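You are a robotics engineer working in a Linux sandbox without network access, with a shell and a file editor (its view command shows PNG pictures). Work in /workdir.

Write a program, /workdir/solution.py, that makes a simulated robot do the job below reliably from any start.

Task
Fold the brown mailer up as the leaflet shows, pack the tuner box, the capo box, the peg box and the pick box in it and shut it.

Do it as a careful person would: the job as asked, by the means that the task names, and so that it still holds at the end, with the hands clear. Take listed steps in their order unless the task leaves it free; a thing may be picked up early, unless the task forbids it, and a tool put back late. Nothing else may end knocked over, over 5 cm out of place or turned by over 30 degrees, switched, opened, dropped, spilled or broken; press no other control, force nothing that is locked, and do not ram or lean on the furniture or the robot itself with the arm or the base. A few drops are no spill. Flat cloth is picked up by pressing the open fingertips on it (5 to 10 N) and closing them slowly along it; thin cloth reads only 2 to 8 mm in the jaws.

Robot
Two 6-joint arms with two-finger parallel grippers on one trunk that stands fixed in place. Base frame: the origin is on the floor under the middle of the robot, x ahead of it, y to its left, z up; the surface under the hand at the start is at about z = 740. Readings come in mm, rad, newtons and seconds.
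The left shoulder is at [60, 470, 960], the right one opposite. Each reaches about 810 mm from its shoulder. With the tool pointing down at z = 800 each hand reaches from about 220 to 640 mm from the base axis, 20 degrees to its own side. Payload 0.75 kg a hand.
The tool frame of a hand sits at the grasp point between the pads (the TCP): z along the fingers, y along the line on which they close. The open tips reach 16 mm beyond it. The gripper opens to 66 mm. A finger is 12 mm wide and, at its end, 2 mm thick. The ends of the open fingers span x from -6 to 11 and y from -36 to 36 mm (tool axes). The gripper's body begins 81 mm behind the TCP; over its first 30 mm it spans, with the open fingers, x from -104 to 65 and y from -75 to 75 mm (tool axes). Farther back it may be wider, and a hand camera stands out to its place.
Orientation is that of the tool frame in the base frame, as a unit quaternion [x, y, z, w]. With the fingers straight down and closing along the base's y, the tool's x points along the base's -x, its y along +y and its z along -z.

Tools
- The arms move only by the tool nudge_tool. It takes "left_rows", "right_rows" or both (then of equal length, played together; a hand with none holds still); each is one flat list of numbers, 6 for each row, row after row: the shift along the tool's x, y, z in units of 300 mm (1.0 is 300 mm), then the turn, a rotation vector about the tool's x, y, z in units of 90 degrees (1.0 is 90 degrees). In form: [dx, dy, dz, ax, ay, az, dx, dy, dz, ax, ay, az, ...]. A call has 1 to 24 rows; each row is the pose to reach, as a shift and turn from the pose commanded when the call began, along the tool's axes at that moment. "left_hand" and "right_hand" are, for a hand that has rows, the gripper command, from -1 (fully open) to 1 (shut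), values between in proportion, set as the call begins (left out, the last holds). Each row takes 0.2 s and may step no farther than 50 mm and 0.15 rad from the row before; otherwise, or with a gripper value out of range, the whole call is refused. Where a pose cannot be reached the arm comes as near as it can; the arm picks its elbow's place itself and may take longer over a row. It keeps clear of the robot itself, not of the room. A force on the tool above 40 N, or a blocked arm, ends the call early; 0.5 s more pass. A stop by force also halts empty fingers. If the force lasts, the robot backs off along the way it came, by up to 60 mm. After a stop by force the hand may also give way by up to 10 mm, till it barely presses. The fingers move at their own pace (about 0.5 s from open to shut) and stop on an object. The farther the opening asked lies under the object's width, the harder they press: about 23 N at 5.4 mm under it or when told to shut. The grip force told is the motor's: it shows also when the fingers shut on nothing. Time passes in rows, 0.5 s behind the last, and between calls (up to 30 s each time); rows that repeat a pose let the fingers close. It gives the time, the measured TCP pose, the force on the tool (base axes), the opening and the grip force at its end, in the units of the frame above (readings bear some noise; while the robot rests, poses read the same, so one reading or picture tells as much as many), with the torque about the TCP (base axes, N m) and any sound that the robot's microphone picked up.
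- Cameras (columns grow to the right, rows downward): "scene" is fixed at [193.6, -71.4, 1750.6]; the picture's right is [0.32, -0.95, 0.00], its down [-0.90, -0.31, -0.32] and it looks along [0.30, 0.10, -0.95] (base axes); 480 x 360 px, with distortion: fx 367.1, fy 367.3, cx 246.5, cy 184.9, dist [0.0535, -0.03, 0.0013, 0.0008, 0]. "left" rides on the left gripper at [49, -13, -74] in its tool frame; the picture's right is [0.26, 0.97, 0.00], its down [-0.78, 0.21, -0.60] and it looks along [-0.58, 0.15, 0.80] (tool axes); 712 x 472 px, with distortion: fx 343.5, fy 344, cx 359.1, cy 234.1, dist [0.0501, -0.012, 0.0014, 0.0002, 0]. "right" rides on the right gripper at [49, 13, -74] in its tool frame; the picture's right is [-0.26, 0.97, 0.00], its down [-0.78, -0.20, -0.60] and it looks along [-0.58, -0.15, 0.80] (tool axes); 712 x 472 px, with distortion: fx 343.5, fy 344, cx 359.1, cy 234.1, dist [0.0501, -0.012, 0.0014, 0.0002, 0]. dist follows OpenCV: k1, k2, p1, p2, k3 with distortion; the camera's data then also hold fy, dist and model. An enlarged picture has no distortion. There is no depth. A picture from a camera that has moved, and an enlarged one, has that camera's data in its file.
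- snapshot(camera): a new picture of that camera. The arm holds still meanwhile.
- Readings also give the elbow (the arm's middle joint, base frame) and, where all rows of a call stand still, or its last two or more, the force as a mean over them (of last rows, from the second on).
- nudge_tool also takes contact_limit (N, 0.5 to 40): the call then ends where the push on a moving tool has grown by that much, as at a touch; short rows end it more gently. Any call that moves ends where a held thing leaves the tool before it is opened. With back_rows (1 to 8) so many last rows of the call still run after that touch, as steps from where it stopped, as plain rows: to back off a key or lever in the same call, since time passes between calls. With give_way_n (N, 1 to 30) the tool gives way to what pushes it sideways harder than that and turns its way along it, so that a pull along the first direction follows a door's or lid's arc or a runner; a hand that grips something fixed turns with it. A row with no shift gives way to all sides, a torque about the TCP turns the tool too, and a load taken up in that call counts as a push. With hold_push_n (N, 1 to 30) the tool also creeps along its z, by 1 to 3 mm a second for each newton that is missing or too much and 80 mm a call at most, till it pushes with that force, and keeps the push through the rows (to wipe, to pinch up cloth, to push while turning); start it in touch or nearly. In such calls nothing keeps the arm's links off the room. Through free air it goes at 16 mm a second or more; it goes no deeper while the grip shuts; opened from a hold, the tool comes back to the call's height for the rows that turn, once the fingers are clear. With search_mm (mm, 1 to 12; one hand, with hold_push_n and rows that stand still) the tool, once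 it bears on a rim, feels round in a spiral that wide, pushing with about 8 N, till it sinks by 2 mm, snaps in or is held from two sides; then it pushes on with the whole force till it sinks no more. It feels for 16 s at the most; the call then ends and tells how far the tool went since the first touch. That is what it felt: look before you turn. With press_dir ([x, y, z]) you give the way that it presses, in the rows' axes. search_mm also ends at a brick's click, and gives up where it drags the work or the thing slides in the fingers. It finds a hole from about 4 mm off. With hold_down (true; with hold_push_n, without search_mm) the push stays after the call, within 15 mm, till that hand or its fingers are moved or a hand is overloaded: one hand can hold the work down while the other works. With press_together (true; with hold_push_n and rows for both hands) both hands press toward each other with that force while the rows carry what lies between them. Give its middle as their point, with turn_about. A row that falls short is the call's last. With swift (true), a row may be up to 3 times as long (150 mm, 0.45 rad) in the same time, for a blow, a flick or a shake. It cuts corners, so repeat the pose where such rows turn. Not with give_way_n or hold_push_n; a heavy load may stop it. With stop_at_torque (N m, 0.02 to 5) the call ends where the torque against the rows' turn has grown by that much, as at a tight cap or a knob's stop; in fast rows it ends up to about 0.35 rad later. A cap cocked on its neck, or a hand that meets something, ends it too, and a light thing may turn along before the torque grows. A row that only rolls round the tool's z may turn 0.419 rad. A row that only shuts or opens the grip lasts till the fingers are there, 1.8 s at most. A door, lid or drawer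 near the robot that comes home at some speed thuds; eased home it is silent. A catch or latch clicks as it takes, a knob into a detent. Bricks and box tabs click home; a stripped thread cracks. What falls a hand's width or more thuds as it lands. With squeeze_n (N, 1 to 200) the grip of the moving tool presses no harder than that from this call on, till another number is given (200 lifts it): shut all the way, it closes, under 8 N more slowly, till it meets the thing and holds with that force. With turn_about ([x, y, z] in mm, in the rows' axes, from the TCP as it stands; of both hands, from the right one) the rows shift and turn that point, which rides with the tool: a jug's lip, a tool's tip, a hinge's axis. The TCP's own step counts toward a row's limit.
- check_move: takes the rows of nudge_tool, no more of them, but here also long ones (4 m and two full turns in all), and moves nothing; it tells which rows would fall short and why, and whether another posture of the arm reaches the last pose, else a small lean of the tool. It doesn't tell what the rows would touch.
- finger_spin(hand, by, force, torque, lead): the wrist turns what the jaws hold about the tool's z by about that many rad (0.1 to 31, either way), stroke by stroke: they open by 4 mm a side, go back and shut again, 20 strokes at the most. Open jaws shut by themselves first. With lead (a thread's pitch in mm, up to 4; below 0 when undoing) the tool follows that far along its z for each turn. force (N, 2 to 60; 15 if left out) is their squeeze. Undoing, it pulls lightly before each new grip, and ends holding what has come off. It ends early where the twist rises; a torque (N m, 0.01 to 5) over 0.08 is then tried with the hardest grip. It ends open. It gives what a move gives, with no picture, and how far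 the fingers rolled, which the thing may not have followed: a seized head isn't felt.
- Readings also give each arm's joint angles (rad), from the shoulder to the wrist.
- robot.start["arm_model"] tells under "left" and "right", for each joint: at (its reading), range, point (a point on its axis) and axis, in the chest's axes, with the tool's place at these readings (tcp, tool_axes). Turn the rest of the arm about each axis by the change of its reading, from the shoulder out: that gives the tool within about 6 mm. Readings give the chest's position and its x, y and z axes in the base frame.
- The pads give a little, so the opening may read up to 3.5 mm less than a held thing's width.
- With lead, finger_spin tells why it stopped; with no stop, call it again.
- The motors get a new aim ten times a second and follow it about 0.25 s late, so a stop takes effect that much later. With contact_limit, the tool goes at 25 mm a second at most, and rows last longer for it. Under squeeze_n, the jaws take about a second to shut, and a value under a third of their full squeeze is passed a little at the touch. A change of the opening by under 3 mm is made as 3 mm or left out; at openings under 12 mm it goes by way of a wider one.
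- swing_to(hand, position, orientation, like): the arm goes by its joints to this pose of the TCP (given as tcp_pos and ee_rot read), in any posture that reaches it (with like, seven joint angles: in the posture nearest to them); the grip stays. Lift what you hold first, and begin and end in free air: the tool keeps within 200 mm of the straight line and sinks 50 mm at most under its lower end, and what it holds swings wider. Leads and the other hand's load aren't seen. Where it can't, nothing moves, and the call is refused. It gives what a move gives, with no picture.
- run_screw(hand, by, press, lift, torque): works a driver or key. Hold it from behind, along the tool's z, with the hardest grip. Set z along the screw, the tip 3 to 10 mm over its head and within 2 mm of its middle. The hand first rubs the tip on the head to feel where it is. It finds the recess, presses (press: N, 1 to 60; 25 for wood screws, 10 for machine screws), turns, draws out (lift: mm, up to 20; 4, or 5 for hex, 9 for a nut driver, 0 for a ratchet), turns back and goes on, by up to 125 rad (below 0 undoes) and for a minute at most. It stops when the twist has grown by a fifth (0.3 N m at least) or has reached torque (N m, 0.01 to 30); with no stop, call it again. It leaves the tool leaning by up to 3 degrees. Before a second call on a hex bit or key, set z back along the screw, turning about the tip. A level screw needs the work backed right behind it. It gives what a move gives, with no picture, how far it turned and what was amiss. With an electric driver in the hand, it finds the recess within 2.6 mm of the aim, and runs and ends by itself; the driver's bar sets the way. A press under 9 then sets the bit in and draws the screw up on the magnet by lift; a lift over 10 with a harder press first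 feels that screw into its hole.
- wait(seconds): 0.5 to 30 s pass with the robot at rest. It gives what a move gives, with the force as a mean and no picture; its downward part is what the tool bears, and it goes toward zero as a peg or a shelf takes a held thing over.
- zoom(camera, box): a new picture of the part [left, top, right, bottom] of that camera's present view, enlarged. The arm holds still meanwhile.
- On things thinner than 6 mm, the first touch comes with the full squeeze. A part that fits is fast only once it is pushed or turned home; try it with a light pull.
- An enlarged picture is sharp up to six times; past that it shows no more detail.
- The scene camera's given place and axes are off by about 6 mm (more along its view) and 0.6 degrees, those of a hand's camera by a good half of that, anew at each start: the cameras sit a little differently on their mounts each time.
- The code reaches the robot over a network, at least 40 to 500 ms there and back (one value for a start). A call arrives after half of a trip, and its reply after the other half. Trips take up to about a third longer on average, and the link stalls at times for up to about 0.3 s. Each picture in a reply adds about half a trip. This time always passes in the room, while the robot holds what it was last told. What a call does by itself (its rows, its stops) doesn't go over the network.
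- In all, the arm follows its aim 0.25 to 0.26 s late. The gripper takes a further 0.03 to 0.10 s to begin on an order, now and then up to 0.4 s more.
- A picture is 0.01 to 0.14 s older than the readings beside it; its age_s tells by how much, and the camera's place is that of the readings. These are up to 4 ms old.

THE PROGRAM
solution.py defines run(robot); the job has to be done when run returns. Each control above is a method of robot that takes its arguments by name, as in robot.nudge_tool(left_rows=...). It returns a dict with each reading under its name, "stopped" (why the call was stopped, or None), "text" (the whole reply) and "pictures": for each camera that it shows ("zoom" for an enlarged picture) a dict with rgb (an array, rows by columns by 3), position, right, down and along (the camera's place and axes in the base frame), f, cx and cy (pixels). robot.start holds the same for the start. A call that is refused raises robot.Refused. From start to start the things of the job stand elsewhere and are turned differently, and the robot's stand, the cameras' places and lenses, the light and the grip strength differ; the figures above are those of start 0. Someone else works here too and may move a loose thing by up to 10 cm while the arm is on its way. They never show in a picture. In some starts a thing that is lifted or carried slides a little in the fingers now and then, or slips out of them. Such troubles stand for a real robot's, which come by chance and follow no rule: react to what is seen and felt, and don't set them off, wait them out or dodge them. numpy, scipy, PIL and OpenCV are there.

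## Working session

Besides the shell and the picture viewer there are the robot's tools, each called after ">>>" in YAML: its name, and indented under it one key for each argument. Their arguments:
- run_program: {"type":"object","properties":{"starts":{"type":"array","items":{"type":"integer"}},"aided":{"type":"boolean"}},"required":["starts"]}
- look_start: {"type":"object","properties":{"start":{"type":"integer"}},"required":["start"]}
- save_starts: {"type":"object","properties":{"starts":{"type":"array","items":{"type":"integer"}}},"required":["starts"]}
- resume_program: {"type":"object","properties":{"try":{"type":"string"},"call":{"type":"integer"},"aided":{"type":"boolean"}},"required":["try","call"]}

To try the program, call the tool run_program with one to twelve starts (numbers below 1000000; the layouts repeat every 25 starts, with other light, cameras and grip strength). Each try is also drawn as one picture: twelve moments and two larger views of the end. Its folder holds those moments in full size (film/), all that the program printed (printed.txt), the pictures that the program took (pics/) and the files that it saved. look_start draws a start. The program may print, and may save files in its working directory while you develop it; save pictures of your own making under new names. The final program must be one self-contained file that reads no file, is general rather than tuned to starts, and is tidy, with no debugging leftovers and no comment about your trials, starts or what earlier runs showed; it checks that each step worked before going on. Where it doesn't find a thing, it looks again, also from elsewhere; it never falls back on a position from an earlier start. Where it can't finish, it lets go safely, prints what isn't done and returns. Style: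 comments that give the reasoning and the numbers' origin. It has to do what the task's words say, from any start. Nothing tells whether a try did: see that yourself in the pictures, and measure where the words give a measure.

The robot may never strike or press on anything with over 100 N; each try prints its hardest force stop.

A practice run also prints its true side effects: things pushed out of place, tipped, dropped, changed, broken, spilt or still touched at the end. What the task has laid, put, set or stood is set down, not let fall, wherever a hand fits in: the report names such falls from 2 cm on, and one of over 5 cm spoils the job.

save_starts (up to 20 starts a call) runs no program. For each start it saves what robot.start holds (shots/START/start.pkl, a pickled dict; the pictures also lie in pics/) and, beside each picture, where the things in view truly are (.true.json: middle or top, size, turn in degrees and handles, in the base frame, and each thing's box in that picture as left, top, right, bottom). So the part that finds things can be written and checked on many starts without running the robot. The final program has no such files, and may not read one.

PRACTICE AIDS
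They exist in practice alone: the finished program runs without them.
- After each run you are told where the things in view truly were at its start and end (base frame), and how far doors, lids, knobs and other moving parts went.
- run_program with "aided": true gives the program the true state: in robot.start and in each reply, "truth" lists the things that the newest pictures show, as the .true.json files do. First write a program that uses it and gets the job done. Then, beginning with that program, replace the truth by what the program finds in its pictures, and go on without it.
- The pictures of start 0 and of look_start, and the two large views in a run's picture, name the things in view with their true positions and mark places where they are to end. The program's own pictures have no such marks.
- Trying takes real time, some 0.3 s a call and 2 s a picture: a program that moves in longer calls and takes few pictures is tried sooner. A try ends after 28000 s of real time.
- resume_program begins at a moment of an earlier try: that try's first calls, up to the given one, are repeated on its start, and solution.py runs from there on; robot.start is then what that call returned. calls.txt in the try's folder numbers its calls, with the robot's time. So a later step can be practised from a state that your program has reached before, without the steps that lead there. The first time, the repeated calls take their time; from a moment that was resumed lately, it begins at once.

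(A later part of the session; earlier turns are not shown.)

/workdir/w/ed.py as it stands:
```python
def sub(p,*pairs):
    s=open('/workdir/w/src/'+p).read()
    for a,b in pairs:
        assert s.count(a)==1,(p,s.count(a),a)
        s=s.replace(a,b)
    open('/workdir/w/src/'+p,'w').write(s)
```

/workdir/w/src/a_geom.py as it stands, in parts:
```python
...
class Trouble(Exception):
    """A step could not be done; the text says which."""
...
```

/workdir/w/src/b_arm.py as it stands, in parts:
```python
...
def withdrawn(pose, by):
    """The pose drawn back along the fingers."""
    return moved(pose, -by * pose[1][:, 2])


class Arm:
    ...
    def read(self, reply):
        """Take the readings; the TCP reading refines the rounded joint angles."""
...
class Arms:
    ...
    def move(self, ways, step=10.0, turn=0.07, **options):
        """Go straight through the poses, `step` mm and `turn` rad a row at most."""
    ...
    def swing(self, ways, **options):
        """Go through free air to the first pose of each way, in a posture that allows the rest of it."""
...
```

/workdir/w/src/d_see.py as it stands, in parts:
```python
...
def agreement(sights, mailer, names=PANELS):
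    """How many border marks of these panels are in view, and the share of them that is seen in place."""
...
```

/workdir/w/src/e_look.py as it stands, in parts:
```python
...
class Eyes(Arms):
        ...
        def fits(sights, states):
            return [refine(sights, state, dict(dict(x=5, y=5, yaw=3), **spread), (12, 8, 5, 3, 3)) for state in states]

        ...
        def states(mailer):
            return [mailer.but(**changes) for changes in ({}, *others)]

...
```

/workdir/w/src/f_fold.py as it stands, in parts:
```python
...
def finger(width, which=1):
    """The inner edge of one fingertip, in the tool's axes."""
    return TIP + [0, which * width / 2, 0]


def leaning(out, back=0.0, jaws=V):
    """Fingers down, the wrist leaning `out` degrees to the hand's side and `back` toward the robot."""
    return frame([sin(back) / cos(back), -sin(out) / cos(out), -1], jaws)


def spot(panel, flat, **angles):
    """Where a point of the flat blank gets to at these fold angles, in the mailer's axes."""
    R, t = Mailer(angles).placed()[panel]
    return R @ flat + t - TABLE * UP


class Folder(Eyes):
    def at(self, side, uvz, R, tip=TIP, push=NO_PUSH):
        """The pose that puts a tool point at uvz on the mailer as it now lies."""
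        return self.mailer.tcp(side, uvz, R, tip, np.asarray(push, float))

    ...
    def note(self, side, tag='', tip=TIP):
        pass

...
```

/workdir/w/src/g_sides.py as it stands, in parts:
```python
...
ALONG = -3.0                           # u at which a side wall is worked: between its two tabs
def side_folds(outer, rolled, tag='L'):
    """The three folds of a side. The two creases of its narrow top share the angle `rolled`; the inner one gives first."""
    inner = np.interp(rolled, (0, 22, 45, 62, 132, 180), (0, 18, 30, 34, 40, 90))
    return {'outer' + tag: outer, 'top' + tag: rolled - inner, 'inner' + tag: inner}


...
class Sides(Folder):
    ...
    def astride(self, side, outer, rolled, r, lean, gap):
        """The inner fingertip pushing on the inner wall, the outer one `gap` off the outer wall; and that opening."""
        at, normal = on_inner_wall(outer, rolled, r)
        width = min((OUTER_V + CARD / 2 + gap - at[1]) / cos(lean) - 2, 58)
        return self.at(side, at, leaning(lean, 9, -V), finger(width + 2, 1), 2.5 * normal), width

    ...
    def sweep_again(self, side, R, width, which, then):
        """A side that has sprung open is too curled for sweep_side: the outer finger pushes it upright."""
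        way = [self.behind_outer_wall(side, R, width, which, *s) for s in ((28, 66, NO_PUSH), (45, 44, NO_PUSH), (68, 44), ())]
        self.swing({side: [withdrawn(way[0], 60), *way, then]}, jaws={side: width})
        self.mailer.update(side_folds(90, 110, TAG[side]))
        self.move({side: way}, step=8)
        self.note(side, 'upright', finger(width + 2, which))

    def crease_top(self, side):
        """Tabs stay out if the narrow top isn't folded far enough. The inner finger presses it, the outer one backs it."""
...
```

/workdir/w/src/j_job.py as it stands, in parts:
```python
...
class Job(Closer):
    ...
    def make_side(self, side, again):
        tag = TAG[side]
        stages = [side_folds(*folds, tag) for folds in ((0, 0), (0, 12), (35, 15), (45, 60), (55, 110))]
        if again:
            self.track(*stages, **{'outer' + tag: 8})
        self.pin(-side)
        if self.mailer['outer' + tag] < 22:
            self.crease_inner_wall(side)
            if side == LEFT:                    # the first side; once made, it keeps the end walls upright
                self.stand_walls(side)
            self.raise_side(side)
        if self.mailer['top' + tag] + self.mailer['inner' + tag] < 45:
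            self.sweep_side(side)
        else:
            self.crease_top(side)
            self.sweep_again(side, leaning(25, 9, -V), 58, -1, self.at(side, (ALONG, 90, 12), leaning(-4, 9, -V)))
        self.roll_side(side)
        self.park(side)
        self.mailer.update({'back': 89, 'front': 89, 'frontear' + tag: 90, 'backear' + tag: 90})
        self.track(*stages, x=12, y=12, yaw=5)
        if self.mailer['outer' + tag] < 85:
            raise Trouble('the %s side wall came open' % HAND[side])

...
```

```bash
cd /workdir/w; cat src/e_look.py; cat src/g_sides.py
```

```text
from d_see import *
# --------------------------------------------------------------------------
# Looking and calibrating.
# --------------------------------------------------------------------------
POSE = ('x', 'y', 'yaw')

# Views of the flat blank for calibration, as for the left hand: lean of the
# fingers toward the robot and toward the other side (as slopes), roll (rad),
# the camera's distance, and how far left of the middle it looks. They differ
# in every joint and span the postures in which the hands then work.
CALIBRATION_VIEWS = ((0, 0.35, 0, 330, 60), (-0.1, 0.5, 1.5, 280, 30), (0, 1.2, 1.5, 260, 90),
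                     (0, 1.4, 0, 260, 90), (0.3, 1.0, 0.4, 260, 20), (-0.5, 0.9, -1.3, 260, 60),
                     (0.3, 0.3, -1.2, 280, 110), (-0.6, 0.1, 2.4, 260, 110))


def find_mailer(sight, like, turns):
    """The mailer anywhere within reach, folded like this one, by matching its outline on a map of the table."""
    cell, reach = 4.0, 80                       # mm; cells from the middle to the farthest corner
    xs, ys = np.arange(-120, 920, cell), np.arange(-620, 620, cell)
    ground = np.stack([*np.meshgrid(xs, ys, indexing='ij'), np.full((len(xs), len(ys)), TABLE)], -1)
    brown = sample(sight.brown, project(sight.camera, ground), np.nan)
    brown = np.nan_to_num(np.clip(brown / 0.2, 0, 1) * 2 - 1).astype(np.float32)
    eye = sight.camera['position']

    def match(guess):
        shape = np.zeros((2 * reach + 1,) * 2, np.uint8)
        for corners in guess.outlines():
            corners = eye + (corners - eye) * (TABLE - eye[2]) / (corners[:, 2:] - eye[2])
            cells = (corners[:, 1::-1] - [guess['y'], guess['x']]) / cell + reach
            cv2.fillPoly(shape, [np.round(cells).astype(np.int32)], 1)
        # Only a band each side of the outline counts, so the wooden floor gains nothing.
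        brush = np.ones((7, 7), np.uint8)
        pattern = 2.0 * shape - cv2.erode(shape, brush) - cv2.dilate(shape, brush)
        score = cv2.matchTemplate(brown, pattern.astype(np.float32), cv2.TM_CCORR)
        i, j = np.unravel_index(score.argmax(), score.shape)
        return score[i, j], guess.but(x=xs[i + reach], y=ys[j + reach])

    # What stands up looks a little different from place to place: match again near the first find.
    for _ in range(2):
        like = max((match(like.but(yaw=like['yaw'] + turn)) for turn in turns), key=lambda found: found[0])[1]
        turns = range(-8, 9, 2)
    return refine([sight], like, dict(x=10, y=10, yaw=5))


# Corners of the open hand in the tool's axes: fingers, cross bar, camera and the bracket
# opposite it. They follow the gripper's given measures and its outline in the pictures.
HAND_POINTS = np.array([(x, y * s, z) for s in (1, -1) for xs, y, z in (
    ((-4, 9), 36, 16), ((-13, 18), 48, -12), ((-22, 27), 61, -39), ((-24, 24), 77, -76),
    ((66,), 29, -66), ((-104,), 24, -95), ((-104,), 24, -150)) for x in xs], float)
DECK_X, DECK_Z = 175.0, 833.0          # the front edge of the deck that joins the two shoulders


def card_points(mailer):
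    """Points all over the panels: every third border mark, and the same drawn halfway in."""
    R, t = panel_poses(mailer)
    middles = np.array([[*np.mean(panel[3], axis=0), 0] for panel in PANELS.values()])
    number, border = np.tile(MARK_PANEL[::3], 2), MARK_AT[::3]
    flat = np.vstack([border, (border + middles[MARK_PANEL[::3]]) / 2])
    return np.einsum('nij,nj->ni', R[number], flat) + t[number]


def hand_gap(pose, width, points):
    """About how far a hand, opened this wide, is from these points, the table and the deck."""
    x, y, z = ((points - pose[0]) @ pose[1]).T
    y, behind = np.abs(y), 16 - z
    parts = ([np.abs(x - 2.5) - 6.5 - 0.33 * behind, y - width / 2 - 2.5 - 0.46 * np.minimum(behind, 66), -behind, behind - 90],
             [np.abs(x) - 32, y - 77, 90 - behind, behind - 240], [np.abs(x + 19) - 85, y - 29, 82 - behind, behind - 170])
    corners = pose[0] + HAND_POINTS @ pose[1].T
    return min(min(np.max(part, axis=0).min() for part in parts), corners[:, 2].min() - TABLE - 15,
               np.maximum(corners[:, 0] - DECK_X, corners[:, 2] - DECK_Z).min())


class Eyes(Arms):
    """The arms with their cameras and what is known of the mailer."""

    def __init__(self, robot):
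        super().__init__(robot)
        self.scene = dict(robot.start['pictures']['scene'])
        self.scene_error = np.zeros(6)          # shift and turn of the scene camera, from calibration
        self.mailer = None

    def free_line(self, arm, goal):
        """Straight in the joints if that clears the mailer; else from above, or by way of the parking place."""
        if self.mailer is None:
            return super().free_line(arm, goal)
        points, start, options = card_points(self.mailer), arm.wanted, []

        def gap(q):
            return hand_gap(arm.pose(q), max(arm.width, 30), points)

        def raised(q, by):
            return arm.joints_for(moved(arm.pose(q), by * UP), q)

        parked, enough = arm.joints_for(PARKED[arm.side]), min(15, gap(start) - 2, gap(goal) - 2)
        for via in ([], [raised(goal, 60)], [raised(start, 60)], [raised(start, 60), raised(goal, 60)],
                    [parked], [parked, raised(goal, 60)], [raised(start, 60), parked, raised(goal, 60)]):
            if all(q is not None for q in via):
                stops = [start, *via, goal]
                line = np.vstack([joint_line(a, b, 120 // (len(via) + 1)) for a, b in zip(stops, stops[1:])])
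                options.append((min(map(gap, line[::2])), line))
                if options[-1][0] >= enough:
                    break
        return max(options, key=lambda option: option[0])[1]

    def overview(self):
        return Sight(shifted(self.robot.snapshot(camera='scene')['pictures']['scene'], self.scene_error))

    def close_view(self, points):
        """An enlarged scene picture that just holds these points."""
        pixels = project(shifted(self.scene, self.scene_error), points)
        size = np.array(self.scene['rgb'].shape[1::-1], float)
        middle = (pixels.max(0) + pixels.min(0)) / 2
        half = size / 2 * np.clip(((np.ptp(pixels, axis=0) + 12) / size).max(), 1 / 6, 1)
        middle = np.clip(middle, half, size - half)
        box = [int(round(v)) for v in (*(middle - half), *(middle + half))]
        return Sight(shifted(self.robot.zoom(camera='scene', box=box)['pictures']['zoom'], self.scene_error))

    def mailer_view(self, *states):
        """An enlarged scene picture that holds the mailer in any of these states."""
        return self.close_view(np.vstack([corners for state in states for corners in state.outlines()]))

    def side_view(self):
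        """The left hand's view of the mailer's profile, which the scene camera can't see from above."""
        arm, R = self.arm[LEFT], self.mailer.axes() @ frame([0, -sin(62), -cos(62)], [0, 1, 0])
        eye = self.mailer.point([-15, 0, 65]) - 320 * R @ unit([-0.33, 0, 0.94])
        self.swing({LEFT: [(eye - R @ arm.mount[0], R)]}, jaws={LEFT: 66})
        sight = self.hand_view(LEFT)
        self.park(LEFT)
        return sight

    def track(self, *others, profile=False, **spread):
        """Fit the mailer's pose, and the folds named in `spread`, to a new picture.

        `others` are changes of state that may also have come about; the likeliest one is taken.
        With `profile`, a view from the side has its say too."""
        def fits(sights, states):
            return [refine(sights, state, dict(dict(x=5, y=5, yaw=3), **spread), (12, 8, 5, 3, 3)) for state in states]

        def merit(state):
            # Marks in place beyond the fifth that chance gives; 25 square mm of wrong outline cost one.
            count, share = agreement(sights, state)
            return count * (share - 0.2) - sum(mismatch(sight, state) for sight in sights) / 25

        def states(mailer):
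            return [mailer.but(**changes) for changes in ({}, *others)]

        sights = [self.mailer_view(*states(self.mailer))]
        best = max(fits(sights, states(self.mailer)), key=merit)
        if agreement(sights, best)[1] < 0.42:   # only twice chance: it may have been moved, so search the table
            found = states(find_mailer(self.overview(), best, range(-48, 49, 4)))
            sights = [self.mailer_view(best, *found)]
            best = max(best, *fits(sights, found), key=merit)
        if profile:
            place = self.mailer = self.mailer.but(**{k: best[k] for k in POSE})
            sights.append(self.side_view())
            best = max(fits(sights, states(place)), key=merit)
        self.mailer = best

    def hand_view(self, side):
        arm = self.arm[side]
        return Sight(arm.camera(self.robot.snapshot(camera=arm.name)['pictures'][arm.name]))

    def look_for_blank(self):
        """Find the flat blank with the scene camera. Returns the close view too."""
        for _ in range(3):
            rough = find_mailer(self.overview(), Mailer(x=340.0), range(-180, 180, 4))
            sight = self.mailer_view(rough)
            located = locate_camera(sight, rough)
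            if located:
                return refine([sight], rough, dict(x=10, y=10, yaw=5)), sight
            self.park()
        raise Trouble('the flat mailer was not found')

    def calibration_views(self, side, blank):
        """Look at the blank from several postures: (arm, joint readings, where the camera was, weight)."""
        arm, views = self.arm[side], []
        for back, across, roll, distance, v in CALIBRATION_VIEWS:
            R = frame([-back, -side * across, -1], [0, 1, 0]) @ rot_z(side * roll)
            eye = blank.point([20, 0, 0]) + [0, side * v, 0] - distance * R @ unit([-0.35, 0, 0.93])
            eye[0] = max(eye[0], 270)           # off the robot's deck
            p = eye - R @ arm.mount[0]
            p[2] = max(p[2], TABLE + 100)
            while (q := arm.joints_for((p, R))) is None or q[2] < 0.6:
                p += [-3, 10 * side, 0]         # back toward the shoulder till the elbow is bent
                if abs(p[1]) > 400:
                    break
            else:
                self.swing({side: [(p, R)]})
                sight = self.hand_view(side)
                located = locate_camera(sight, blank)
                if located:
                    # Edge noise of half a pixel, plus what the arm model can't explain.
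                    spread = np.linalg.inv(located[1]) / 4 + np.diag([0.3] * 3 + [0.001] * 3) ** 2
                    views.append((arm, arm.q.copy(), located[0], np.linalg.cholesky(np.linalg.inv(spread)).T))
        self.park(side)
        return views

    def calibrate(self):
        """Use the flat blank as a target to find the errors of both arms and all cameras."""
        n = len(ERROR_SPREAD)
        spread = np.r_[ERROR_SPREAD, ERROR_SPREAD, 12, 12, 0.02]        # last, the blank's own pose
        for _ in range(4):
            blank, sight = self.look_for_blank()
            views = {side: self.calibration_views(side, blank) for side in HAND}
            after, _ = self.look_for_blank()
            if max(abs(after[k] - blank[k]) for k in POSE) > 1 or min(map(len, views.values())) < 5:
                continue                        # it was moved meanwhile, or badly seen
            middle = blank.point([0, 0, 0])

            def corrected(camera, x):
                """A camera located against the blank, when the blank truly lies x[-3:] farther."""
                lever = camera['position'] - middle
                return shifted(camera, np.r_[rot_z(x[-1]) @ lever - lever + [x[-3], x[-2], 0], 0, 0, x[-1]])

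            def misses(x):
                out = [x / spread]
                for arm, q, located, weight in views[LEFT] + views[RIGHT]:
                    model = arm.camera({}, q, x[:n] if arm.side == LEFT else x[n:2 * n])
                    seen = corrected(located, x)
                    out.append(weight @ np.r_[model['position'] - seen['position'],
                                              rotvec(view_axes(model) @ view_axes(seen).T)])
                return np.concatenate(out)

            fit = least_squares(misses, 0 * spread, x_scale=spread, loss='soft_l1', f_scale=3, max_nfev=12)
            if np.median(np.abs(fit.fun[len(spread):])) > 2:
                continue                        # the views contradict each other
            x = fit.x
            self.arm[LEFT].errors, self.arm[RIGHT].errors = x[:n], x[n:2 * n]
            seen, told = corrected(locate_camera(sight, blank)[0], x), sight.camera
            self.scene_error = np.r_[seen['position'] - told['position'], rotvec(view_axes(seen) @ view_axes(told).T)]
            self.mailer = blank.but(x=blank['x'] + x[-3], y=blank['y'] + x[-2], yaw=blank['yaw'] + np.degrees(x[-1]))
            return
        raise Trouble('the arms could not be calibrated on the flat mailer')


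from f_fold import *
# --------------------------------------------------------------------------
# The ears and the rolled side walls.
# --------------------------------------------------------------------------
PIN = np.array([-11.0, 31.0, 0.0])     # on the floor, where a hand clears the lid and the other hand
ALONG = -3.0                           # u at which a side wall is worked: between its two tabs


def side_folds(outer, rolled, tag='L'):
    """The three folds of a side. The two creases of its narrow top share the angle `rolled`; the inner one gives first."""
    inner = np.interp(rolled, (0, 22, 45, 62, 132, 180), (0, 18, 30, 34, 40, 90))
    return {'outer' + tag: outer, 'top' + tag: rolled - inner, 'inner' + tag: inner}


def on_inner_wall(outer, rolled, r, depth=-CARD / 2):
    """A point on the outside of the left inner wall, r from its crease, and the way a finger pushes there."""
    flat, folds = np.array([ALONG, INNER_V + r, depth]), side_folds(outer, rolled)
    at = spot('innerL', flat, **folds)
    return at, spot('innerL', flat + UP, **folds) - at


class Sides(Folder):

    def pin(self, side):
        """Hold the mailer down on its floor, from above and clear of all walls."""
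        R = leaning(15, 5, -V)
        way = [self.at(side, PIN + by, R, push=-f * UP)
               for by, f in (([-6, 30, 130], 0), (15 * UP, 0), (CARD * UP, 0), (CARD * UP, 9))]
        self.swing({side: way}, jaws={side: SHUT})
        self.move({side: way[1:]}, step=14)

    def unpin(self, side):
        now, out = self.arm[side].aim(), self.mailer.axes() @ [-6, 30 * side, 130]
        self.move({side: [moved(now, by) for by in (0, 12 * UP, out)]}, step=20)

    def ear_way(self, side, wall):
        """The way in to an ear, its sweep to 146 degrees with the shut fingertips, and the way out."""
        # For some ear angles, the hand's leans at which it clears the table, the deck and the lid.
        ear = wall + 'earL'
        if wall == 'front':
            u, jaws, leans = -WALL_U - 13, U, ((0, 42, 22), (70, 47, 5), (150, 47, 2))
        else:
            u, jaws, leans = WALL_U + 14, -V, ((0, 50, -25), (45, 52, 0), (110, 42, 33), (150, 36, 38))
        angles, outs, backs = np.array(leans).T

        def pose(angle, gap=3, push=0):
            flat = np.array([u, EAR_V + 41, -CARD / 2 - gap])
            folds = {wall: self.mailer[wall], ear: angle}
            at = spot(ear, flat, **folds)
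            R = leaning(np.interp(angle, angles, outs), np.interp(angle, angles, backs), jaws)
            return self.at(side, at, R, push=push * (spot(ear, flat + UP, **folds) - at))

        back = [pose(a) for a in (130, 110, 90, 72)]
        return ([withdrawn(pose(-22, 12), 70), pose(-22, 12)], [pose(a, push=1.2) for a in np.linspace(0, 146, 9)],
                back + [withdrawn(back[-1], 70)])

    def fold_ears(self, side):
        """Fold in both ears of a side while the other hand pins the floor."""
        ways = {wall: self.ear_way(side, wall) for wall in ('front', 'back')}
        self.swing({side: [pose for way in ways.values() for part in way for pose in part]}, jaws={side: SHUT})
        for wall, (way_in, sweep, way_out) in ways.items():
            self.move({side: way_in}, step=16, turn=0.1)
            self.note(side, 'at ear')
            self.move({side: sweep}, step=8)
            self.note(side, 'ear')
            self.robot.wait(seconds=6)
            self.mailer[wall + 'ear' + TAG[side]] = 84
            self.mailer[wall] = 80
            self.move({side: way_out}, step=14)

    def stand_walls(self, side):
        """Folding the ears has pushed the end walls outward: push them upright again."""
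        ways = {}
        for wall, sign, R, v, r, flank in (('back', 1, leaning(45, -25, -V), 108, 108, 3), ('front', -1, leaning(47, -3, U), 76, 47, 8)):
            flat = np.array([sign * (WALL_U + r), v, 0])
            far, near = (self.at(side, spot(wall, flat - gap * UP, **{wall: angle}), R, push=-f * sign * U)
                         for angle, gap, f in ((66, 28 + 3 * sign, 0), (93, flank, 2.25 + 0.75 * sign)))
            ways[wall] = [withdrawn(far, 105 + 25 * sign), far, near, far, withdrawn(far, 80)]
        self.swing({side: ways['back'] + ways['front']}, jaws={side: SHUT})
        for wall, way in ways.items():
            self.move({side: way[:2]}, step=16, turn=0.1)
            self.note(side, 'behind wall')
            self.mailer[wall] = 90
            self.move({side: way[2:3]}, step=6)
            self.note(side, 'stood')
            self.mailer[wall] = 86
            self.move({side: way[3:]}, step=16)

    def crease_inner_wall(self, side, times=2):
        """Pinch the flat inner wall between its crease and its edge and tilt it, so that it stays ajar."""
        r = EDGE_V - INNER_V

        def pose(tilt, width, push=PRESS, z=0):
            return self.pinch_pose(side, pinned + z * UP, V, tilt, width, push, -1, 9)

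        pinned, wide = self.take_edge(side, (ALONG, INNER_V), V, r, -1, 9, 28), r + 6
        for _ in range(times):
            for _ in range(2):                  # softly, the jaws may take two calls to get there
                self.grip({side: r - 12}, squeeze_n=8.5)
            self.note(side, 'pinched')
            width = self.arm[side].width
            self.move({side: [pose(t, width, PRESS - 3 * V) for t in (8, 18, 28)]}, turn=0.05)
            self.note(side, 'up')
            if self.arm[side].width < r - 9:
                raise Trouble('the inner wall slipped from the fingers')
            self.move({side: [pose(t, wide) for t in (12, LEVEL)]}, jaws={side: wide})
            self.note(side, 'level')
        off = [pose(LEVEL, wide + 4, NO_PUSH, z) for z in (0, 50)]
        self.move({side: off + [moved(off[1], self.mailer.axes() @ [0, 50 * side, 60])]}, step=20, jaws={side: OPEN})
        self.mailer.update(side_folds(0, 10, TAG[side]))

    def raise_side(self, side):
        """Get a finger under the inner wall, grip its edge and raise the whole side by it."""
        width, lean = 26, 47
        lower, R = finger(width + 2, 1), leaning(lean, 0, V)
        plant = [self.at(side, (ALONG, EDGE_V + v, z), R, lower, -f * UP) for v, z, f in ((20, 60, 0), (7, 9, 0), (7, 1.5, 0), (7, 1.5, 2))]

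        def held(outer, rolled, push=NO_PUSH, short=0):
            return self.at(side, on_inner_wall(outer, rolled, 45 + short, 0)[0], leaning(min(90 - outer - rolled, lean), 0, V), push=push)

        folds = ((20, 26), (38, 26), (55, 26), (66, 26))
        self.swing({side: plant + [held(*f) for f in folds]}, jaws={side: width})
        self.move({side: plant[1:]})
        self.note(side, 'planted', lower)
        # The planted fingertip stays on the table, and the other hand drags the ajar edge onto it.
        over, pinned = self.mailer.axes() @ V * side, self.arm[-side].aim()
        self.move({-side: [moved(pinned, by * over, pinned.push + f * over) for by, f in ((0, 5), (16, 5), (15, 0))]}, step=4)
        self.note(-side, 'dragged')
        self.mailer['x'] += 16 * over[0]
        self.mailer['y'] += 16 * over[1]
        self.mailer.update(side_folds(6, 18, TAG[side]))
        self.move({side: [moved(plant[-1], 3 * UP, 2 * UP - over), self.at(side, on_inner_wall(6, 18, 43)[0], R, lower, UP - V)]}, step=6)
        self.note(side, 'under', lower)
        self.mailer.update(side_folds(8, 28, TAG[side]))
        self.grip({side: SHUT}, squeeze_n=200)
        self.note(side, 'gripped')
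        if self.arm[side].width < 1:
            raise Trouble('the fingers did not get under the inner wall')
        for f in folds:
            self.mailer.update(side_folds(*f, TAG[side]))
            self.move({side: [held(*f, 2 * on_inner_wall(*f, 45)[1])]}, step=8)
            self.note(side, 'raised')
        self.robot.wait(seconds=3)
        self.mailer.update(side_folds(35, 15, TAG[side]))
        self.move({side: [held(50, 20), held(38, 16)]})
        self.grip({side: 30})
        self.move({side: [held(38, 16, short=50)]}, step=15)
        self.note(side, 'let go')

    def astride(self, side, outer, rolled, r, lean, gap):
        """The inner fingertip pushing on the inner wall, the outer one `gap` off the outer wall; and that opening."""
        at, normal = on_inner_wall(outer, rolled, r)
        width = min((OUTER_V + CARD / 2 + gap - at[1]) / cos(lean) - 2, 58)
        return self.at(side, at, leaning(lean, 9, -V), finger(width + 2, 1), 2.5 * normal), width

    def sweep_side(self, side):
        """Push the half raised side upright and its inner wall over, with one fingertip."""
        sweep = [(outer, rolled, r, min(8 + outer / 5, 25), 99)
                 for outer, rolled, r in ((40, 22, 42), (57, 26, 41), (74, 28, 40), (87, 32, 39), (90, 46, 40), (90, 62, 41.5), (90, 80, 43))]
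        behind = self.at(side, (ALONG, 210, 45), leaning(13, 9, -V), finger(60, 1))
        self.swing({side: [withdrawn(behind, 70), behind] + [self.astride(side, *s)[0] for s in sweep] + [self.at(side, (ALONG, 90, 12), leaning(-4, 9, -V))]}, jaws={side: 58})
        self.move({side: [behind]}, step=14)
        self.note(side, 'behind', finger(60, 1))
        for s in sweep:
            self.mailer.update(side_folds(*s[:2], TAG[side]))
            self.move({side: [self.astride(side, *s)[0]]}, step=8)
            self.note(side, 'roll', finger(60, 1))

    def behind_outer_wall(self, side, R, width, which, outer=90, r=46, push=-2 * V):
        """One fingertip on the outside of the outer wall, r from its crease."""
        at = spot('outerL', np.array([ALONG, OUTER_V + r, -CARD / 2]), outerL=outer)
        return self.at(side, at, R, finger(width + 2, which), push)

    def sweep_again(self, side, R, width, which, then):
        """A side that has sprung open is too curled for sweep_side: the outer finger pushes it upright."""
        way = [self.behind_outer_wall(side, R, width, which, *s) for s in ((28, 66, NO_PUSH), (45, 44, NO_PUSH), (68, 44), ())]
        self.swing({side: [withdrawn(way[0], 60), *way, then]}, jaws={side: width})
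        self.mailer.update(side_folds(90, 110, TAG[side]))
        self.move({side: way}, step=8)
        self.note(side, 'upright', finger(width + 2, which))

    def crease_top(self, side):
        """Tabs stay out if the narrow top isn't folded far enough. The inner finger presses it, the outer one backs it."""
        R = leaning(55, 0, V)

        def pose(width, r, press=0):
            return self.behind_outer_wall(side, R, width, 1, 90, r, -2 * V - press * UP)

        self.sweep_again(side, R, 40, 1, pose(13, 50))
        self.move({side: [pose(13, 55)] * 3}, jaws={side: 13}, squeeze_n=200)
        self.note(side, 'over top', finger(15, -1))
        for f in (8, 15, 22):
            self.move({side: [pose(13, 50, f)]}, step=3)
            self.note(side, 'on top', finger(15, -1))
        self.robot.wait(seconds=4)
        self.move({side: [pose(13, 55)]})
        self.grip({side: 50})
        self.move({side: [withdrawn(self.behind_outer_wall(side, R, 50, 1, *s, NO_PUSH), back) for *s, back in ((65, 50, 0), (40, 66, 0), (40, 66, 50))]})
        self.mailer.update(side_folds(55, 110, TAG[side]))
        self.note(side, 'off top', finger(52, -1))

    def roll_side(self, side):
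        """With the outer finger backing the upright outer wall, the closing jaws take the inner wall down."""
        for s in ((90, 96, 44.5, 25, 1), (90, 113, 46, 21, 0), (90, 132, 47, 16, 0), None, (90, 150, 46, 7, 0)):
            if s is None:                       # the inner wall now needs the other hand's place
                self.unpin(-side)
                self.park(-side)
                continue
            pose, width = self.astride(side, *s)
            self.mailer.update(side_folds(*s[:2], TAG[side]))
            self.move({side: [pose]}, step=5, jaws={side: width}, squeeze_n=200)
            self.note(side, 'pinch', finger(width + 2, 1))
            if self.arm[side].pose()[0][2] > pose.p[2] + 8:
                raise Trouble('the inner wall did not go down')
        self.seat_tabs(side)

    def seat_tabs(self, side):
        """Squeeze the double wall low down, so that its tabs ride over the floor, then press them into their slots."""
        def pose(width, z, lean=0, press=0):
            return self.at(side, (ALONG, OUTER_V - width / 2, z), leaning(lean, 9, -V), push=-press * UP)

        def on_top(z, press=0):
            return self.at(side, (ALONG, middle - 2.5, z), leaning(0, 9, -V), push=-press * UP)

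        def clicked():
            return self.heard.count('click') >= 2       # one for each tab

        self.heard = []
        for width in (36, 25, 17):
            self.move({side: [pose(width, 9, 3)]}, step=4, jaws={side: width})
            self.note(side, 'low')
        self.mailer.update(side_folds(90, 180, TAG[side]))
        # A softer squeeze lets the inner wall slip past the outer one.
        for squeeze in (200, 12, 200):
            self.move({side: [pose(8.5, 10, 4)]}, step=4, jaws={side: SHUT}, squeeze_n=200)
            self.grip({side: SHUT})
            self.note(side, 'shut')
            self.move({side: [pose(8.5, 9, 4, 20), pose(8.5, 9, -4, 23), pose(8.5, 9, -4, 23)]}, turn=0.03, squeeze_n=squeeze)
            self.note(side, 'pressed')
            self.move({side: [pose(8.5, 10, 0)]})
            middle = self.tip_at(side)[1]
            self.grip({side: 20})
            self.note(side, 'opened')
            if clicked():
                break
        else:
            self.grip({side: OPEN})             # a wall that springs open would stay wedged between the fingers
        # The tabs click a millimetre short of home, or stick in the slots' mouths; a press on the top does the rest.
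        self.move({side: [on_top(76)]}, step=14)
        self.grip({side: SHUT})
        for press in (17, 23):
            self.move({side: [on_top(62), on_top(59, press)]}, step=5)
            self.note(side, 'top')
            self.move({side: [on_top(62), on_top(88)]})
            if clicked():
                return
        raise Trouble('the tabs did not click home')
```

```bash
cd /workdir/w; cp -r src bak/095; python - <<'EOF'
from ed import sub
import re
s=open('src/g_sides.py').read()
a=s.index("    def behind_outer_wall"); b=s.index("    def roll_side")
new='''    def sweep_again(self, side):
        """A side that has sprung open is too curled for sweep_side: the outer finger pushes it upright."""
        way = [self.at(side, spot('outerL', np.array([ALONG, OUTER_V + r, -CARD / 2]), outerL=outer), leaning(25, 9, -V),
                       finger(60, -1), -f * V) for outer, r, f in ((28, 66, 0), (45, 44, 0), (68, 44, 2), (90, 46, 2))]
        self.swing({side: [withdrawn(way[0], 60), *way, self.at(side, *LOW_IN_TRAY)]}, jaws={side: 58})
        self.mailer.update(side_folds(90, 110, TAG[side]))
        self.move({side: way}, step=8)
        self.note(side, 'upright', finger(60, -1))

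'''
open('src/g_sides.py','w').write(s[:a]+new+s[b:])
sub('g_sides.py',
("""ALONG = -3.0                           # u at which a side wall is worked: between its two tabs
""","""ALONG = -3.0                           # u at which a side wall is worked: between its two tabs
LOW_IN_TRAY = (ALONG, 90, 12), leaning(-4, 9, -V)       # where a roll ends; the arm's posture must reach it too
"""),
("""        self.swing({side: [withdrawn(behind, 70), behind] + [self.astride(side, *s)[0] for s in sweep] + [self.at(side, (ALONG, 90, 12), leaning(-4, 9, -V))]}, jaws={side: 58})
""","""        way = [self.astride(side, *s)[0] for s in sweep]
        self.swing({side: [withdrawn(behind, 70), behind, *way, self.at(side, *LOW_IN_TRAY)]}, jaws={side: 58})
"""),
("""        for s in sweep:
            self.mailer.update(side_folds(*s[:2], TAG[side]))
            self.move({side: [self.astride(side, *s)[0]]}, step=8)
""","""        for s, pose in zip(sweep, way):
            self.mailer.update(side_folds(*s[:2], TAG[side]))
            self.move({side: [pose]}, step=8)
"""))
sub('j_job.py',("""            self.crease_top(side)
            self.sweep_again(side, leaning(25, 9, -V), 58, -1, self.at(side, (ALONG, 90, 12), leaning(-4, 9, -V)))
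""","""            self.sweep_again(side)
"""))
sub('e_look.py',("""            best = max(fits(sights, states(place)), key=merit)
        self.mailer = best
""","""            best = max(fits(sights, states(place)), key=merit)
        if agreement(sights, best)[1] < 0.28:
            raise Trouble('the mailer does not look as it should')
        self.mailer = best
"""))
EOF
cat dv.py; cat col.py | head -60; grep -n "def at" -A14 src/f_fold.py
```

```text
"""development harness"""
import sys,os,pickle,time
sys.path.insert(0,'/workdir/w/src')
import glob,importlib
_last=sorted(os.path.basename(f)[:-3] for f in glob.glob('/workdir/w/src/?_*.py'))[-1]
globals().update({k:v for k,v in vars(importlib.import_module(_last)).items() if not k.startswith('__')})
np.set_printoptions(precision=1,suppress=True,linewidth=200)
STEPS=['get_ready','make_room','make_end_walls','make_ears','make_left','make_right','fill','make_flap','shut']
del run
SH={'front wall':'front','back wall':'back','lid':'lid','tuck flap':'flap','lid flap':'flap'}
for s,t in (('left','L'),('right','R')):
    SH.update({s+' outer wall':'outer'+t,s+' wall top':'top'+t,s+' inner wall':'inner'+t,s+' front ear':'frontear'+t,s+' back ear':'backear'+t,s+' lid wing':'wing'+t})
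def angles(T): return {SH.get(t['name'][13:],t['name'][13:]):t['now'] for t in T or [] if 'now' in t}
def true_pose(T):
    m=[t for t in T or [] if t['name']=='brown mailer']
    if not m: return None
    m=m[0]; yaw=(m['yaw']+180)%180-90
    return dict(x=m['centre'][0],y=m['centre'][1],yaw=yaw,z=m['centre'][2],tilt=m['tilt'])
ONLY=[]
def short(k): return k.replace('backear','bE').replace('frontear','fE').replace('inner','in').replace('outer','out')
def tell(T):
    p=true_pose(T)
    return ' '.join(f'{short(k)}={v:.0f}' for k,v in sorted(angles(T).items()) if abs(v)>0.9 and (not set(ONLY)-{'cmd'} or k in ONLY))+(f" @{p['x']:.0f},{p['y']:.0f},{p['yaw']:.0f}"+(f" z{p['z']:.0f} tilt{p['tilt']}" if p['tilt'] or p['z']>742 else '') if p else '')
class Spy:
    """wraps the robot: counts calls, keeps the last truth"""
    def __init__(s,r,n=0): s.r=r; s.start=r.start; s.Refused=r.Refused; s.n=n; s.truth=r.start.get('truth'); s.t=r.start.get('t',0); s.known={}; s.log=[]
    def __getattr__(s,k):
        if k.startswith('__'): raise AttributeError(k)
        f=getattr(s.r,k)
        def call(**kw):
            r=f(**kw); s.n+=1; s.t=r.get('t',s.t)
            if r.get('truth'): s.truth=r['truth']; s.known.update(angles(s.truth))
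            if r.get('stopped'): print('  !! call',s.n,'STOP',r['stopped'])
            odd=[l for l in r["text"].split("\n") if not l.startswith(("stops so far","stopped in",'t:','left_','right_','chest','scene','zoom','left:','right:','left joints','right joints'))]
            if odd and k not in('snapshot','zoom'): print('  !! call',s.n,' | '.join(odd)[:200])
            return r
        return call
def show(g,side,m,tag='',tip=(2.5,0,16.)):
    a=g.arm[side]; p,R=a.pose(); P,S,_=a.aim(); tip=np.array(tip)*[1,side,1]; A=m.axes()
    print(f"{g.robot.n:3d} {tag} {a.name[0]} tip",m.local(p+R@tip),'lag',A.T@(P+S@tip-p-R@tip),'F',np.round(A.T@a.force),'w',a.width,'sq',getattr(a,'squeeze',0),tell(g.robot.truth))
def full(g,tag=''): g.overview(); print(f'{g.robot.n:3d} {tag} TRUE',tell(g.robot.truth))
def mark(g,name,**extra):
    """remember the program state so that a later try can resume here"""
    r=g.robot; g.robot=None
    pickle.dump((g,r.n,r.known,extra),open(f'mark_{name}.pkl','wb')); g.robot=r; print(f'== mark {name} call {r.n}')
def resumed(robot,run,name):
    g,n,known,extra=pickle.load(open(f'/workdir/runs/{run}/mark_{name}.pkl','rb')); g.robot=Spy(robot,n); g.robot.known=known
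    for a in g.arm.values(): a.__dict__.setdefault('push',NO_PUSH)
    return g,extra
def drawn(sight,m,scale=1,wire=False):
    im=cv2.resize(sight.camera['rgb'],None,fx=scale,fy=scale,interpolation=cv2.INTER_CUBIC)[:,:,::-1].copy()
    b=Border(m,sight.camera); px,f,v=b.match(sight,3); good=f&(np.linalg.norm(px-b.pixels,axis=1)<1.5)
    for p,g_,v_ in zip(b.pixels,good,v):
        if abs(p).max()<5000: cv2.circle(im,tuple(int(x) for x in ((p+.5)*scale-.5)*8),8,(0,255,0) if g_ else (0,0,255) if v_ else (255,128,0),-1,cv2.LINE_AA,3)
    return im
def sheet(ims,cols,name='/workdir/w/a.png'):
    H=max(i.shape[0] for i in ims);W=max(i.shape[1] for i in ims); o=[]
    for i in ims: z=np.zeros((H,W,3),np.uint8); z[:i.shape[0],:i.shape[1]]=i; o.append(z)
    while len(o)%cols: o.append(np.zeros((H,W,3),np.uint8))
    cv2.imwrite(name,np.vstack([np.hstack(o[r:r+cols]) for r in range(0,len(o),cols)]))
def arr(c): return dict(c,**{k:np.array(c[k],float) for k in('position','right','down','along')})
def st(m): return ' '.join(f'{k}={v:.1f}' if k in POSE else f'{k}={v:.0f}' for k,v in m.items() if k in POSE or abs(v)>1)
def seen(g,tag='',**spread):
    s=g.track(**spread); print(f'{g.robot.n:3d} {tag} SEEN',st(g.mailer),'agree %d %.2f'%agreement([s],g.mailer),'| TRUE',tell(g.robot.truth)); return s
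def keep(g,name,s=None,m=None):
    s=s or g.mailer_view(); pickle.dump((s.camera,m or g.mailer,g.robot.truth),open(f'pic_{name}.pkl','wb')); return s
def verbose(): Folder.note=lambda g,side,tag='',tip=TIP: show(g,side,g.mailer,tag,tip)
verbose()

SHOTS=[]
def tipshot(g,side,tip=TIP,half=60,cam=None,tag=''):
    a=g.arm[side]; p,R=a.pose(); c=g.arm[cam or side]
    camera=c.camera(g.robot.r.start['pictures'].get(c.name) or g.hand_view(c.side).camera)
    x,y=project(camera,p+R@(tip*[1,side,1]))
    im=g.robot.zoom(camera=c.name,box=[int(x-half),int(y-half*.66),int(x+half),int(y+half*.66)])['pictures']['zoom']['rgb']
    im=cv2.resize((255*(im/255.)**.7).astype(np.uint8)[:,:,::-1],(480,318),interpolation=cv2.INTER_AREA)
    cv2.putText(im,f'{g.robot.n} {tag}',(3,14),0,0.5,(0,0,255),1); SHOTS.append(im); sheet(SHOTS,3)

def watch(g,side,eye,target,roll=0):
    """put a hand's camera at eye (mailer axes), looking at target"""
    a=g.arm[side]; E=g.mailer.point(eye); T=g.mailer.point(target); al=unit(T-E); r=unit(np.cross(al,UP)); view=np.column_stack([r,np.cross(al,r),al])@rot_z(roll)
    R=view@a.mount[1].T; return Pose(E-R@a.mount[0],R)
def peek(g,side,at,half=60,tag=''):
    c=g.arm[side]; S=g.robot.r.start['pictures']
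    if c.name not in S: S[c.name]=g.hand_view(side).camera
    x,y=project(c.camera(S[c.name]),g.mailer.point(at))
    im=g.robot.zoom(camera=c.name,box=[int(x-half),int(y-half*.66),int(x+half),int(y+half*.66)])['pictures']['zoom']['rgb']
    im=cv2.resize((255*(im/255.)**.7).astype(np.uint8)[:,:,::-1],(480,318),interpolation=cv2.INTER_AREA)
    cv2.putText(im,f'{g.robot.n} {tag}',(3,14),0,0.5,(0,0,255),1); SHOTS.append(im); sheet(SHOTS,3)
TOP=[c for c in list(globals().values()) if isinstance(c,type) and issubclass(c,Folder)][-1]
_resumed=resumed
def resumed(robot,run,name):
    g,e=_resumed(robot,run,name); g.__class__=TOP; g.__dict__.setdefault('heard',[]); g.__dict__.setdefault('parking',dict(PARKED)); return g,e

LOG=[]
def logging():
    send=Arms.send; take=Arms.take
    def t(self,reply): self._reply=reply; return take(self,reply)
    def f(self,paths,**o):
        r=send(self,paths,**o); R=self.__dict__.pop('_reply')
        if not r[1]:
            for s in paths:
                a=self.arm[s]; LOG.append((s,a.command,a.q,a.wanted,a.push,a.force,1000*np.array(R[a.name+'_ft_torque'])))
            pickle.dump(LOG,open('log.pkl','wb'))
        return r
    Arms.send=f; Arms.take=t
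_mark=mark
def mark(g,name,**e): g.__dict__.pop('_reply',None); _mark(g,name,**e)
def rejoin(robot,run,name,n,**state):
    """program state of a mark, arms as they now are"""
    g,_=resumed(robot,run,name); g.robot.n=n; g.mailer.update(state)
    for a in g.arm.values(): a.read(robot.start); a.wanted=a.q; a.push=NO_PUSH; a.command=a.q+lead(a.side,a.q)
    for a in g.arm.values(): g.synchronise(a)
    return g
def boxes(g):
    g.overview(); p=true_pose(g.robot.truth); m=Mailer(p) if p else g.mailer
    print('   boxes',' | '.join(f"{t['name'][:3]} {np.array(t['centre'])} uvz{m.local(np.array(t['centre']))} yaw{(t['yaw']+180)%180-90:.0f} tilt{t['tilt']}" for t in g.robot.truth or [] if t['name'].endswith(' box')),tell(g.robot.truth))

_track=Eyes.track; _mv=Eyes.mailer_view; _sv=Eyes.side_view; LAST=[None]
def _m(g,*a): LAST[:]=[_mv(g,*(a or [g.mailer]))]; return LAST[0]
def _s(g): LAST.append(_sv(g)); return LAST[-1]
Eyes.mailer_view=_m; Eyes.side_view=_s
def _t(g,*o,**k):
    n=g.robot.n; before=g.mailer; _track(g,*o,**k)
    print(f'{g.robot.n:3d} TRACK/{g.robot.n-n}',st(g.mailer),'agree',' '.join('%.2f/%d'%(agreement([s],g.mailer)[1],mismatch(s,g.mailer)) for s in LAST),'| TRUE',tell(g.robot.truth))
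    pickle.dump(([s.camera for s in LAST],before,g.mailer,g.robot.truth,dict(g.robot.known),o,k),open(f'pic_{g.robot.n:03d}.pkl','wb'))
Folder.track=_t
def refind(g):
    m=g.mailer; s=g.overview(); t=time.time(); f=find_mailer(s,m.but(x=m['x']+70,y=m['y']-60,yaw=m['yaw']+25),range(-48,49,4))
    print('   refind off by',np.array([f[k]-m[k] for k in POSE]),'%.1fs'%(time.time()-t))
TEST=dict(refind=False)
def drive(robot,run=None,after=None,until=None,**state):
    """run the job's steps, from the mark left by step `after` of an earlier try"""
    import traceback
    g=resumed(robot,run,after)[0] if run else TOP(Spy(robot)); log=[]
    if state: g.mailer.update(state)
    after={'pack':'fill','clear_table':'make_room','place_for_sides':'make_end_walls'}.get(after,after)
    def wrapped(name):
        def step(again):
            try: getattr(g,name)(again)
            except (Trouble,g.robot.Refused) as e:
                log.append(f'[{name}@{g.robot.n}: {str(e)[:50]}]'); print('XX',g.robot.n,[f'{f.name}:{f.lineno}' for f in traceback.extract_tb(e.__traceback__)[1:]]); raise
        return step
    try:
        for name in STEPS[STEPS.index(after)+1 if after else 0:]:
            t=g.robot.t
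            if not g.attempt(wrapped(name)): log.append('GAVE UP '+name); break
            if TEST['refind']: refind(g)
            mark(g,name); log.append(f'{name}@{g.robot.n}')
            print('##',name,'%.0fs'%(g.robot.t-t),tell(g.robot.truth))
            if name==until: break
    except Exception as e:
        traceback.print_exc(file=sys.stdout); log.append(f'CRASH {name}: {e}')
    print('\n'*3+' '*1500); print(' '.join(log)); print(' '.join(f'{short(k)}={v:.0f}' for k,v in sorted(g.robot.known.items())))
    return g

def which(robot,pattern):
    """the run and mark whose arms and camera match the resumed moment"""
    best=[]
    for f in glob.glob(f'/workdir/runs/{pattern}/mark_*.pkl'):
        g=pickle.load(open(f,'rb'))[0]
        d=sum(np.abs(np.delete(np.array(robot.start[a.name+'_joint angles']),2)-a.q).sum() for a in g.arm.values())
        best.append((d+abs(g.__dict__.get('t_mark',robot.start['t'])-robot.start['t'])*1e-3,f))
    return sorted(best)
def auto(robot,pattern,after,until=None,**state):
    c=[f for d,f in which(robot,pattern) if f.endswith(f'mark_{after}.pkl')]
    run=c[0].split('/')[-2]; print('resuming',run,after); return drive(robot,run,after,until,**state)

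def retry(robot,step,*cases):
    """cases: (run, mark, call, state); the one whose call has the resumed time is taken, and the step is run again"""
    import traceback
    def when(run,n): return float(open(f'/workdir/runs/{run}/calls.txt').read().split('\n')[n-1].split()[1])
    run,name,n,state=min(cases,key=lambda c:abs(when(c[0],c[2])-robot.start['t'])); print('retry',run,n)
    g=rejoin(robot,run,name,n,**state); g.__dict__.setdefault('boxes',{})
    def f(again):
        try: getattr(g,step)(True)
        except (Trouble,g.robot.Refused) as e:
            print('XX',g.robot.n,[f'{f.name}:{f.lineno}' for f in traceback.extract_tb(e.__traceback__)[1:]]); raise
    ok=g.attempt(f); mark(g,step); print('\n'*3+' '*1500); print(ok,' '.join(f'{short(k)}={v:.0f}' for k,v in sorted(g.robot.known.items())))
    return g
"""dev only: clearances between hands, card, table and deck"""
from dv import *
from scipy.spatial import ConvexHull
import itertools
def box(x,y,z): return np.array(list(itertools.product(x,y,z)),float)
def hand_parts(w,side=1):
    P={}
    for s,n in ((1,'f+'),(-1,'f-')):
        pts=[]
        for back,yi,yo,x0,x1 in ((0,0,2.5,-4,9),(55,4.8,28,-22,27),(72,6.3,32,-28,32),(90,8,34,-28,32)):
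            pts+=[(x,s*(w/2+y),16-back) for x in (x0,x1) for y in (yi,yo)]
        P[n]=np.array(pts)
    P['bar']=box((-24,24),(-77,77),(-106,-76))
    P['cam']=box((20,66),(-13*side-16,-13*side+16),(-100,-66))
    P['dummy']=np.vstack([box((-104,-55),(-24,24),(-150,-95)),box((-25,),(-24,24),(-160,-120))])
    P['motor']=box((-32,32),(-38,38),(-225,-106))
    return P
def dense(v,step=5):
    h=ConvexHull(v); out=[]
    for a,b,c in v[h.simplices]:
        n=int(max(np.linalg.norm(a-b),np.linalg.norm(a-c),np.linalg.norm(b-c))/step)+1
        i,j=np.mgrid[:n+1,:n+1].reshape(2,-1); k=i+j<=n
        out.append(a+np.outer(i[k]/n,b-a)+np.outer(j[k]/n,c-a))
    return np.unique(np.round(np.vstack(out),1),axis=0)
_c={}
def parts(w,side):
    key=(round(w),side)
    if key not in _c: _c[key]={n:(v,np.unique(np.round(ConvexHull(v).equations,5),axis=0),dense(v,7)) for n,v in hand_parts(key[0],side).items()}
    return _c[key]
def panel_points():
    out={}
    for n,(_,_,_,o) in PANELS.items():
        o=np.array(o,np.float32); lo,hi=o.min(0),o.max(0)
        G=[p for p in np.mgrid[lo[0]:hi[0]:4.,lo[1]:hi[1]:4.].reshape(2,-1).T if cv2.pointPolygonTest(o,tuple(map(float,p)),False)>0]
        for a,b in zip(o,np.roll(o,-1,0)): G+=list(np.linspace(a,b,int(np.linalg.norm(a-b)/2)+2))
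        G=np.array(G); out[n]=np.c_[G,np.zeros(len(G))]
    return out
PP=panel_points()
def sdf(eq,pts): return (pts@eq[:,:3].T+eq[:,3]).max(1)
def clear(m,poses,widths,g=None,limit=12,tipfree=0):
    """list of (gap, hand part, thing) under limit"""
    out=[]; pl=m.placed() if m is not None else {}
    for side,pose in poses.items():
        p,R=pose[:2]; t=TAG[side]
        for n,(v,eq,d) in parts(widths[side],side).items():
            W=d@R.T+p; far=d[:,2]<16-tipfree
            for pn,(Rp,tp) in pl.items():
                loc=(PP[pn]@Rp.T+tp-p)@R
                if tipfree and n[0]=='f': loc=loc[loc[:,2]<16-tipfree]
                if len(loc): out.append((sdf(eq,loc).min()-1.5,t+n,pn))
            out.append((W[far,2].min()-TABLE,t+n,'table'))
            out.append((np.maximum(W[:,0]-176,W[:,2]-834).min(),t+n,'deck'))
            if side==LEFT and RIGHT in poses:
                p2,R2=poses[RIGHT][:2]
                for n2,(v2,eq2,d2) in parts(widths[RIGHT],RIGHT).items(): out.append((sdf(eq2,(W-p2)@R2).min(),t+n,'R'+n2))
        if g is not None:
            q=g.arm[side].joints_for(pose)
            if q is None: out.append((-99,t,'REACH'))
            elif abs(q[4])<0.3: out.append((0,t,'wrist-singular'))
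            elif q[2]<0.45: out.append((0,t,'stretched'))
37:    def at(self, side, uvz, R, tip=TIP, push=NO_PUSH):
38-        """The pose that puts a tool point at uvz on the mailer as it now lies."""
39-        return self.mailer.tcp(side, uvz, R, tip, np.asarray(push, float))
40-
41-    def slide(self, goal):
42-        """Drag the mailer with a fingertip each side; they grip it better than the table does."""
43-        R, press = leaning(30), 4.0
44-        self.swing({s: [self.at(s, (0, 122, 70), R)] for s in HAND}, jaws={s: SHUT for s in HAND})
45-        self.move({s: [self.at(s, (0, 122, z), R, push=-f * UP) for z, f in ((10, 0), (CARD, 0), (CARD, press))] for s in HAND})
46-        start, ways = self.mailer, {s: [] for s in HAND}
47-        for t in np.linspace(0, 1, 6):
48-            self.mailer = start.but(**{k: start[k] + t * (goal[k] - start[k]) for k in POSE})
49-            for s in HAND:
50-                ways[s].append(self.at(s, (0, 122, CARD), R, push=-press * UP))
51-        for s, way in ways.items():
```

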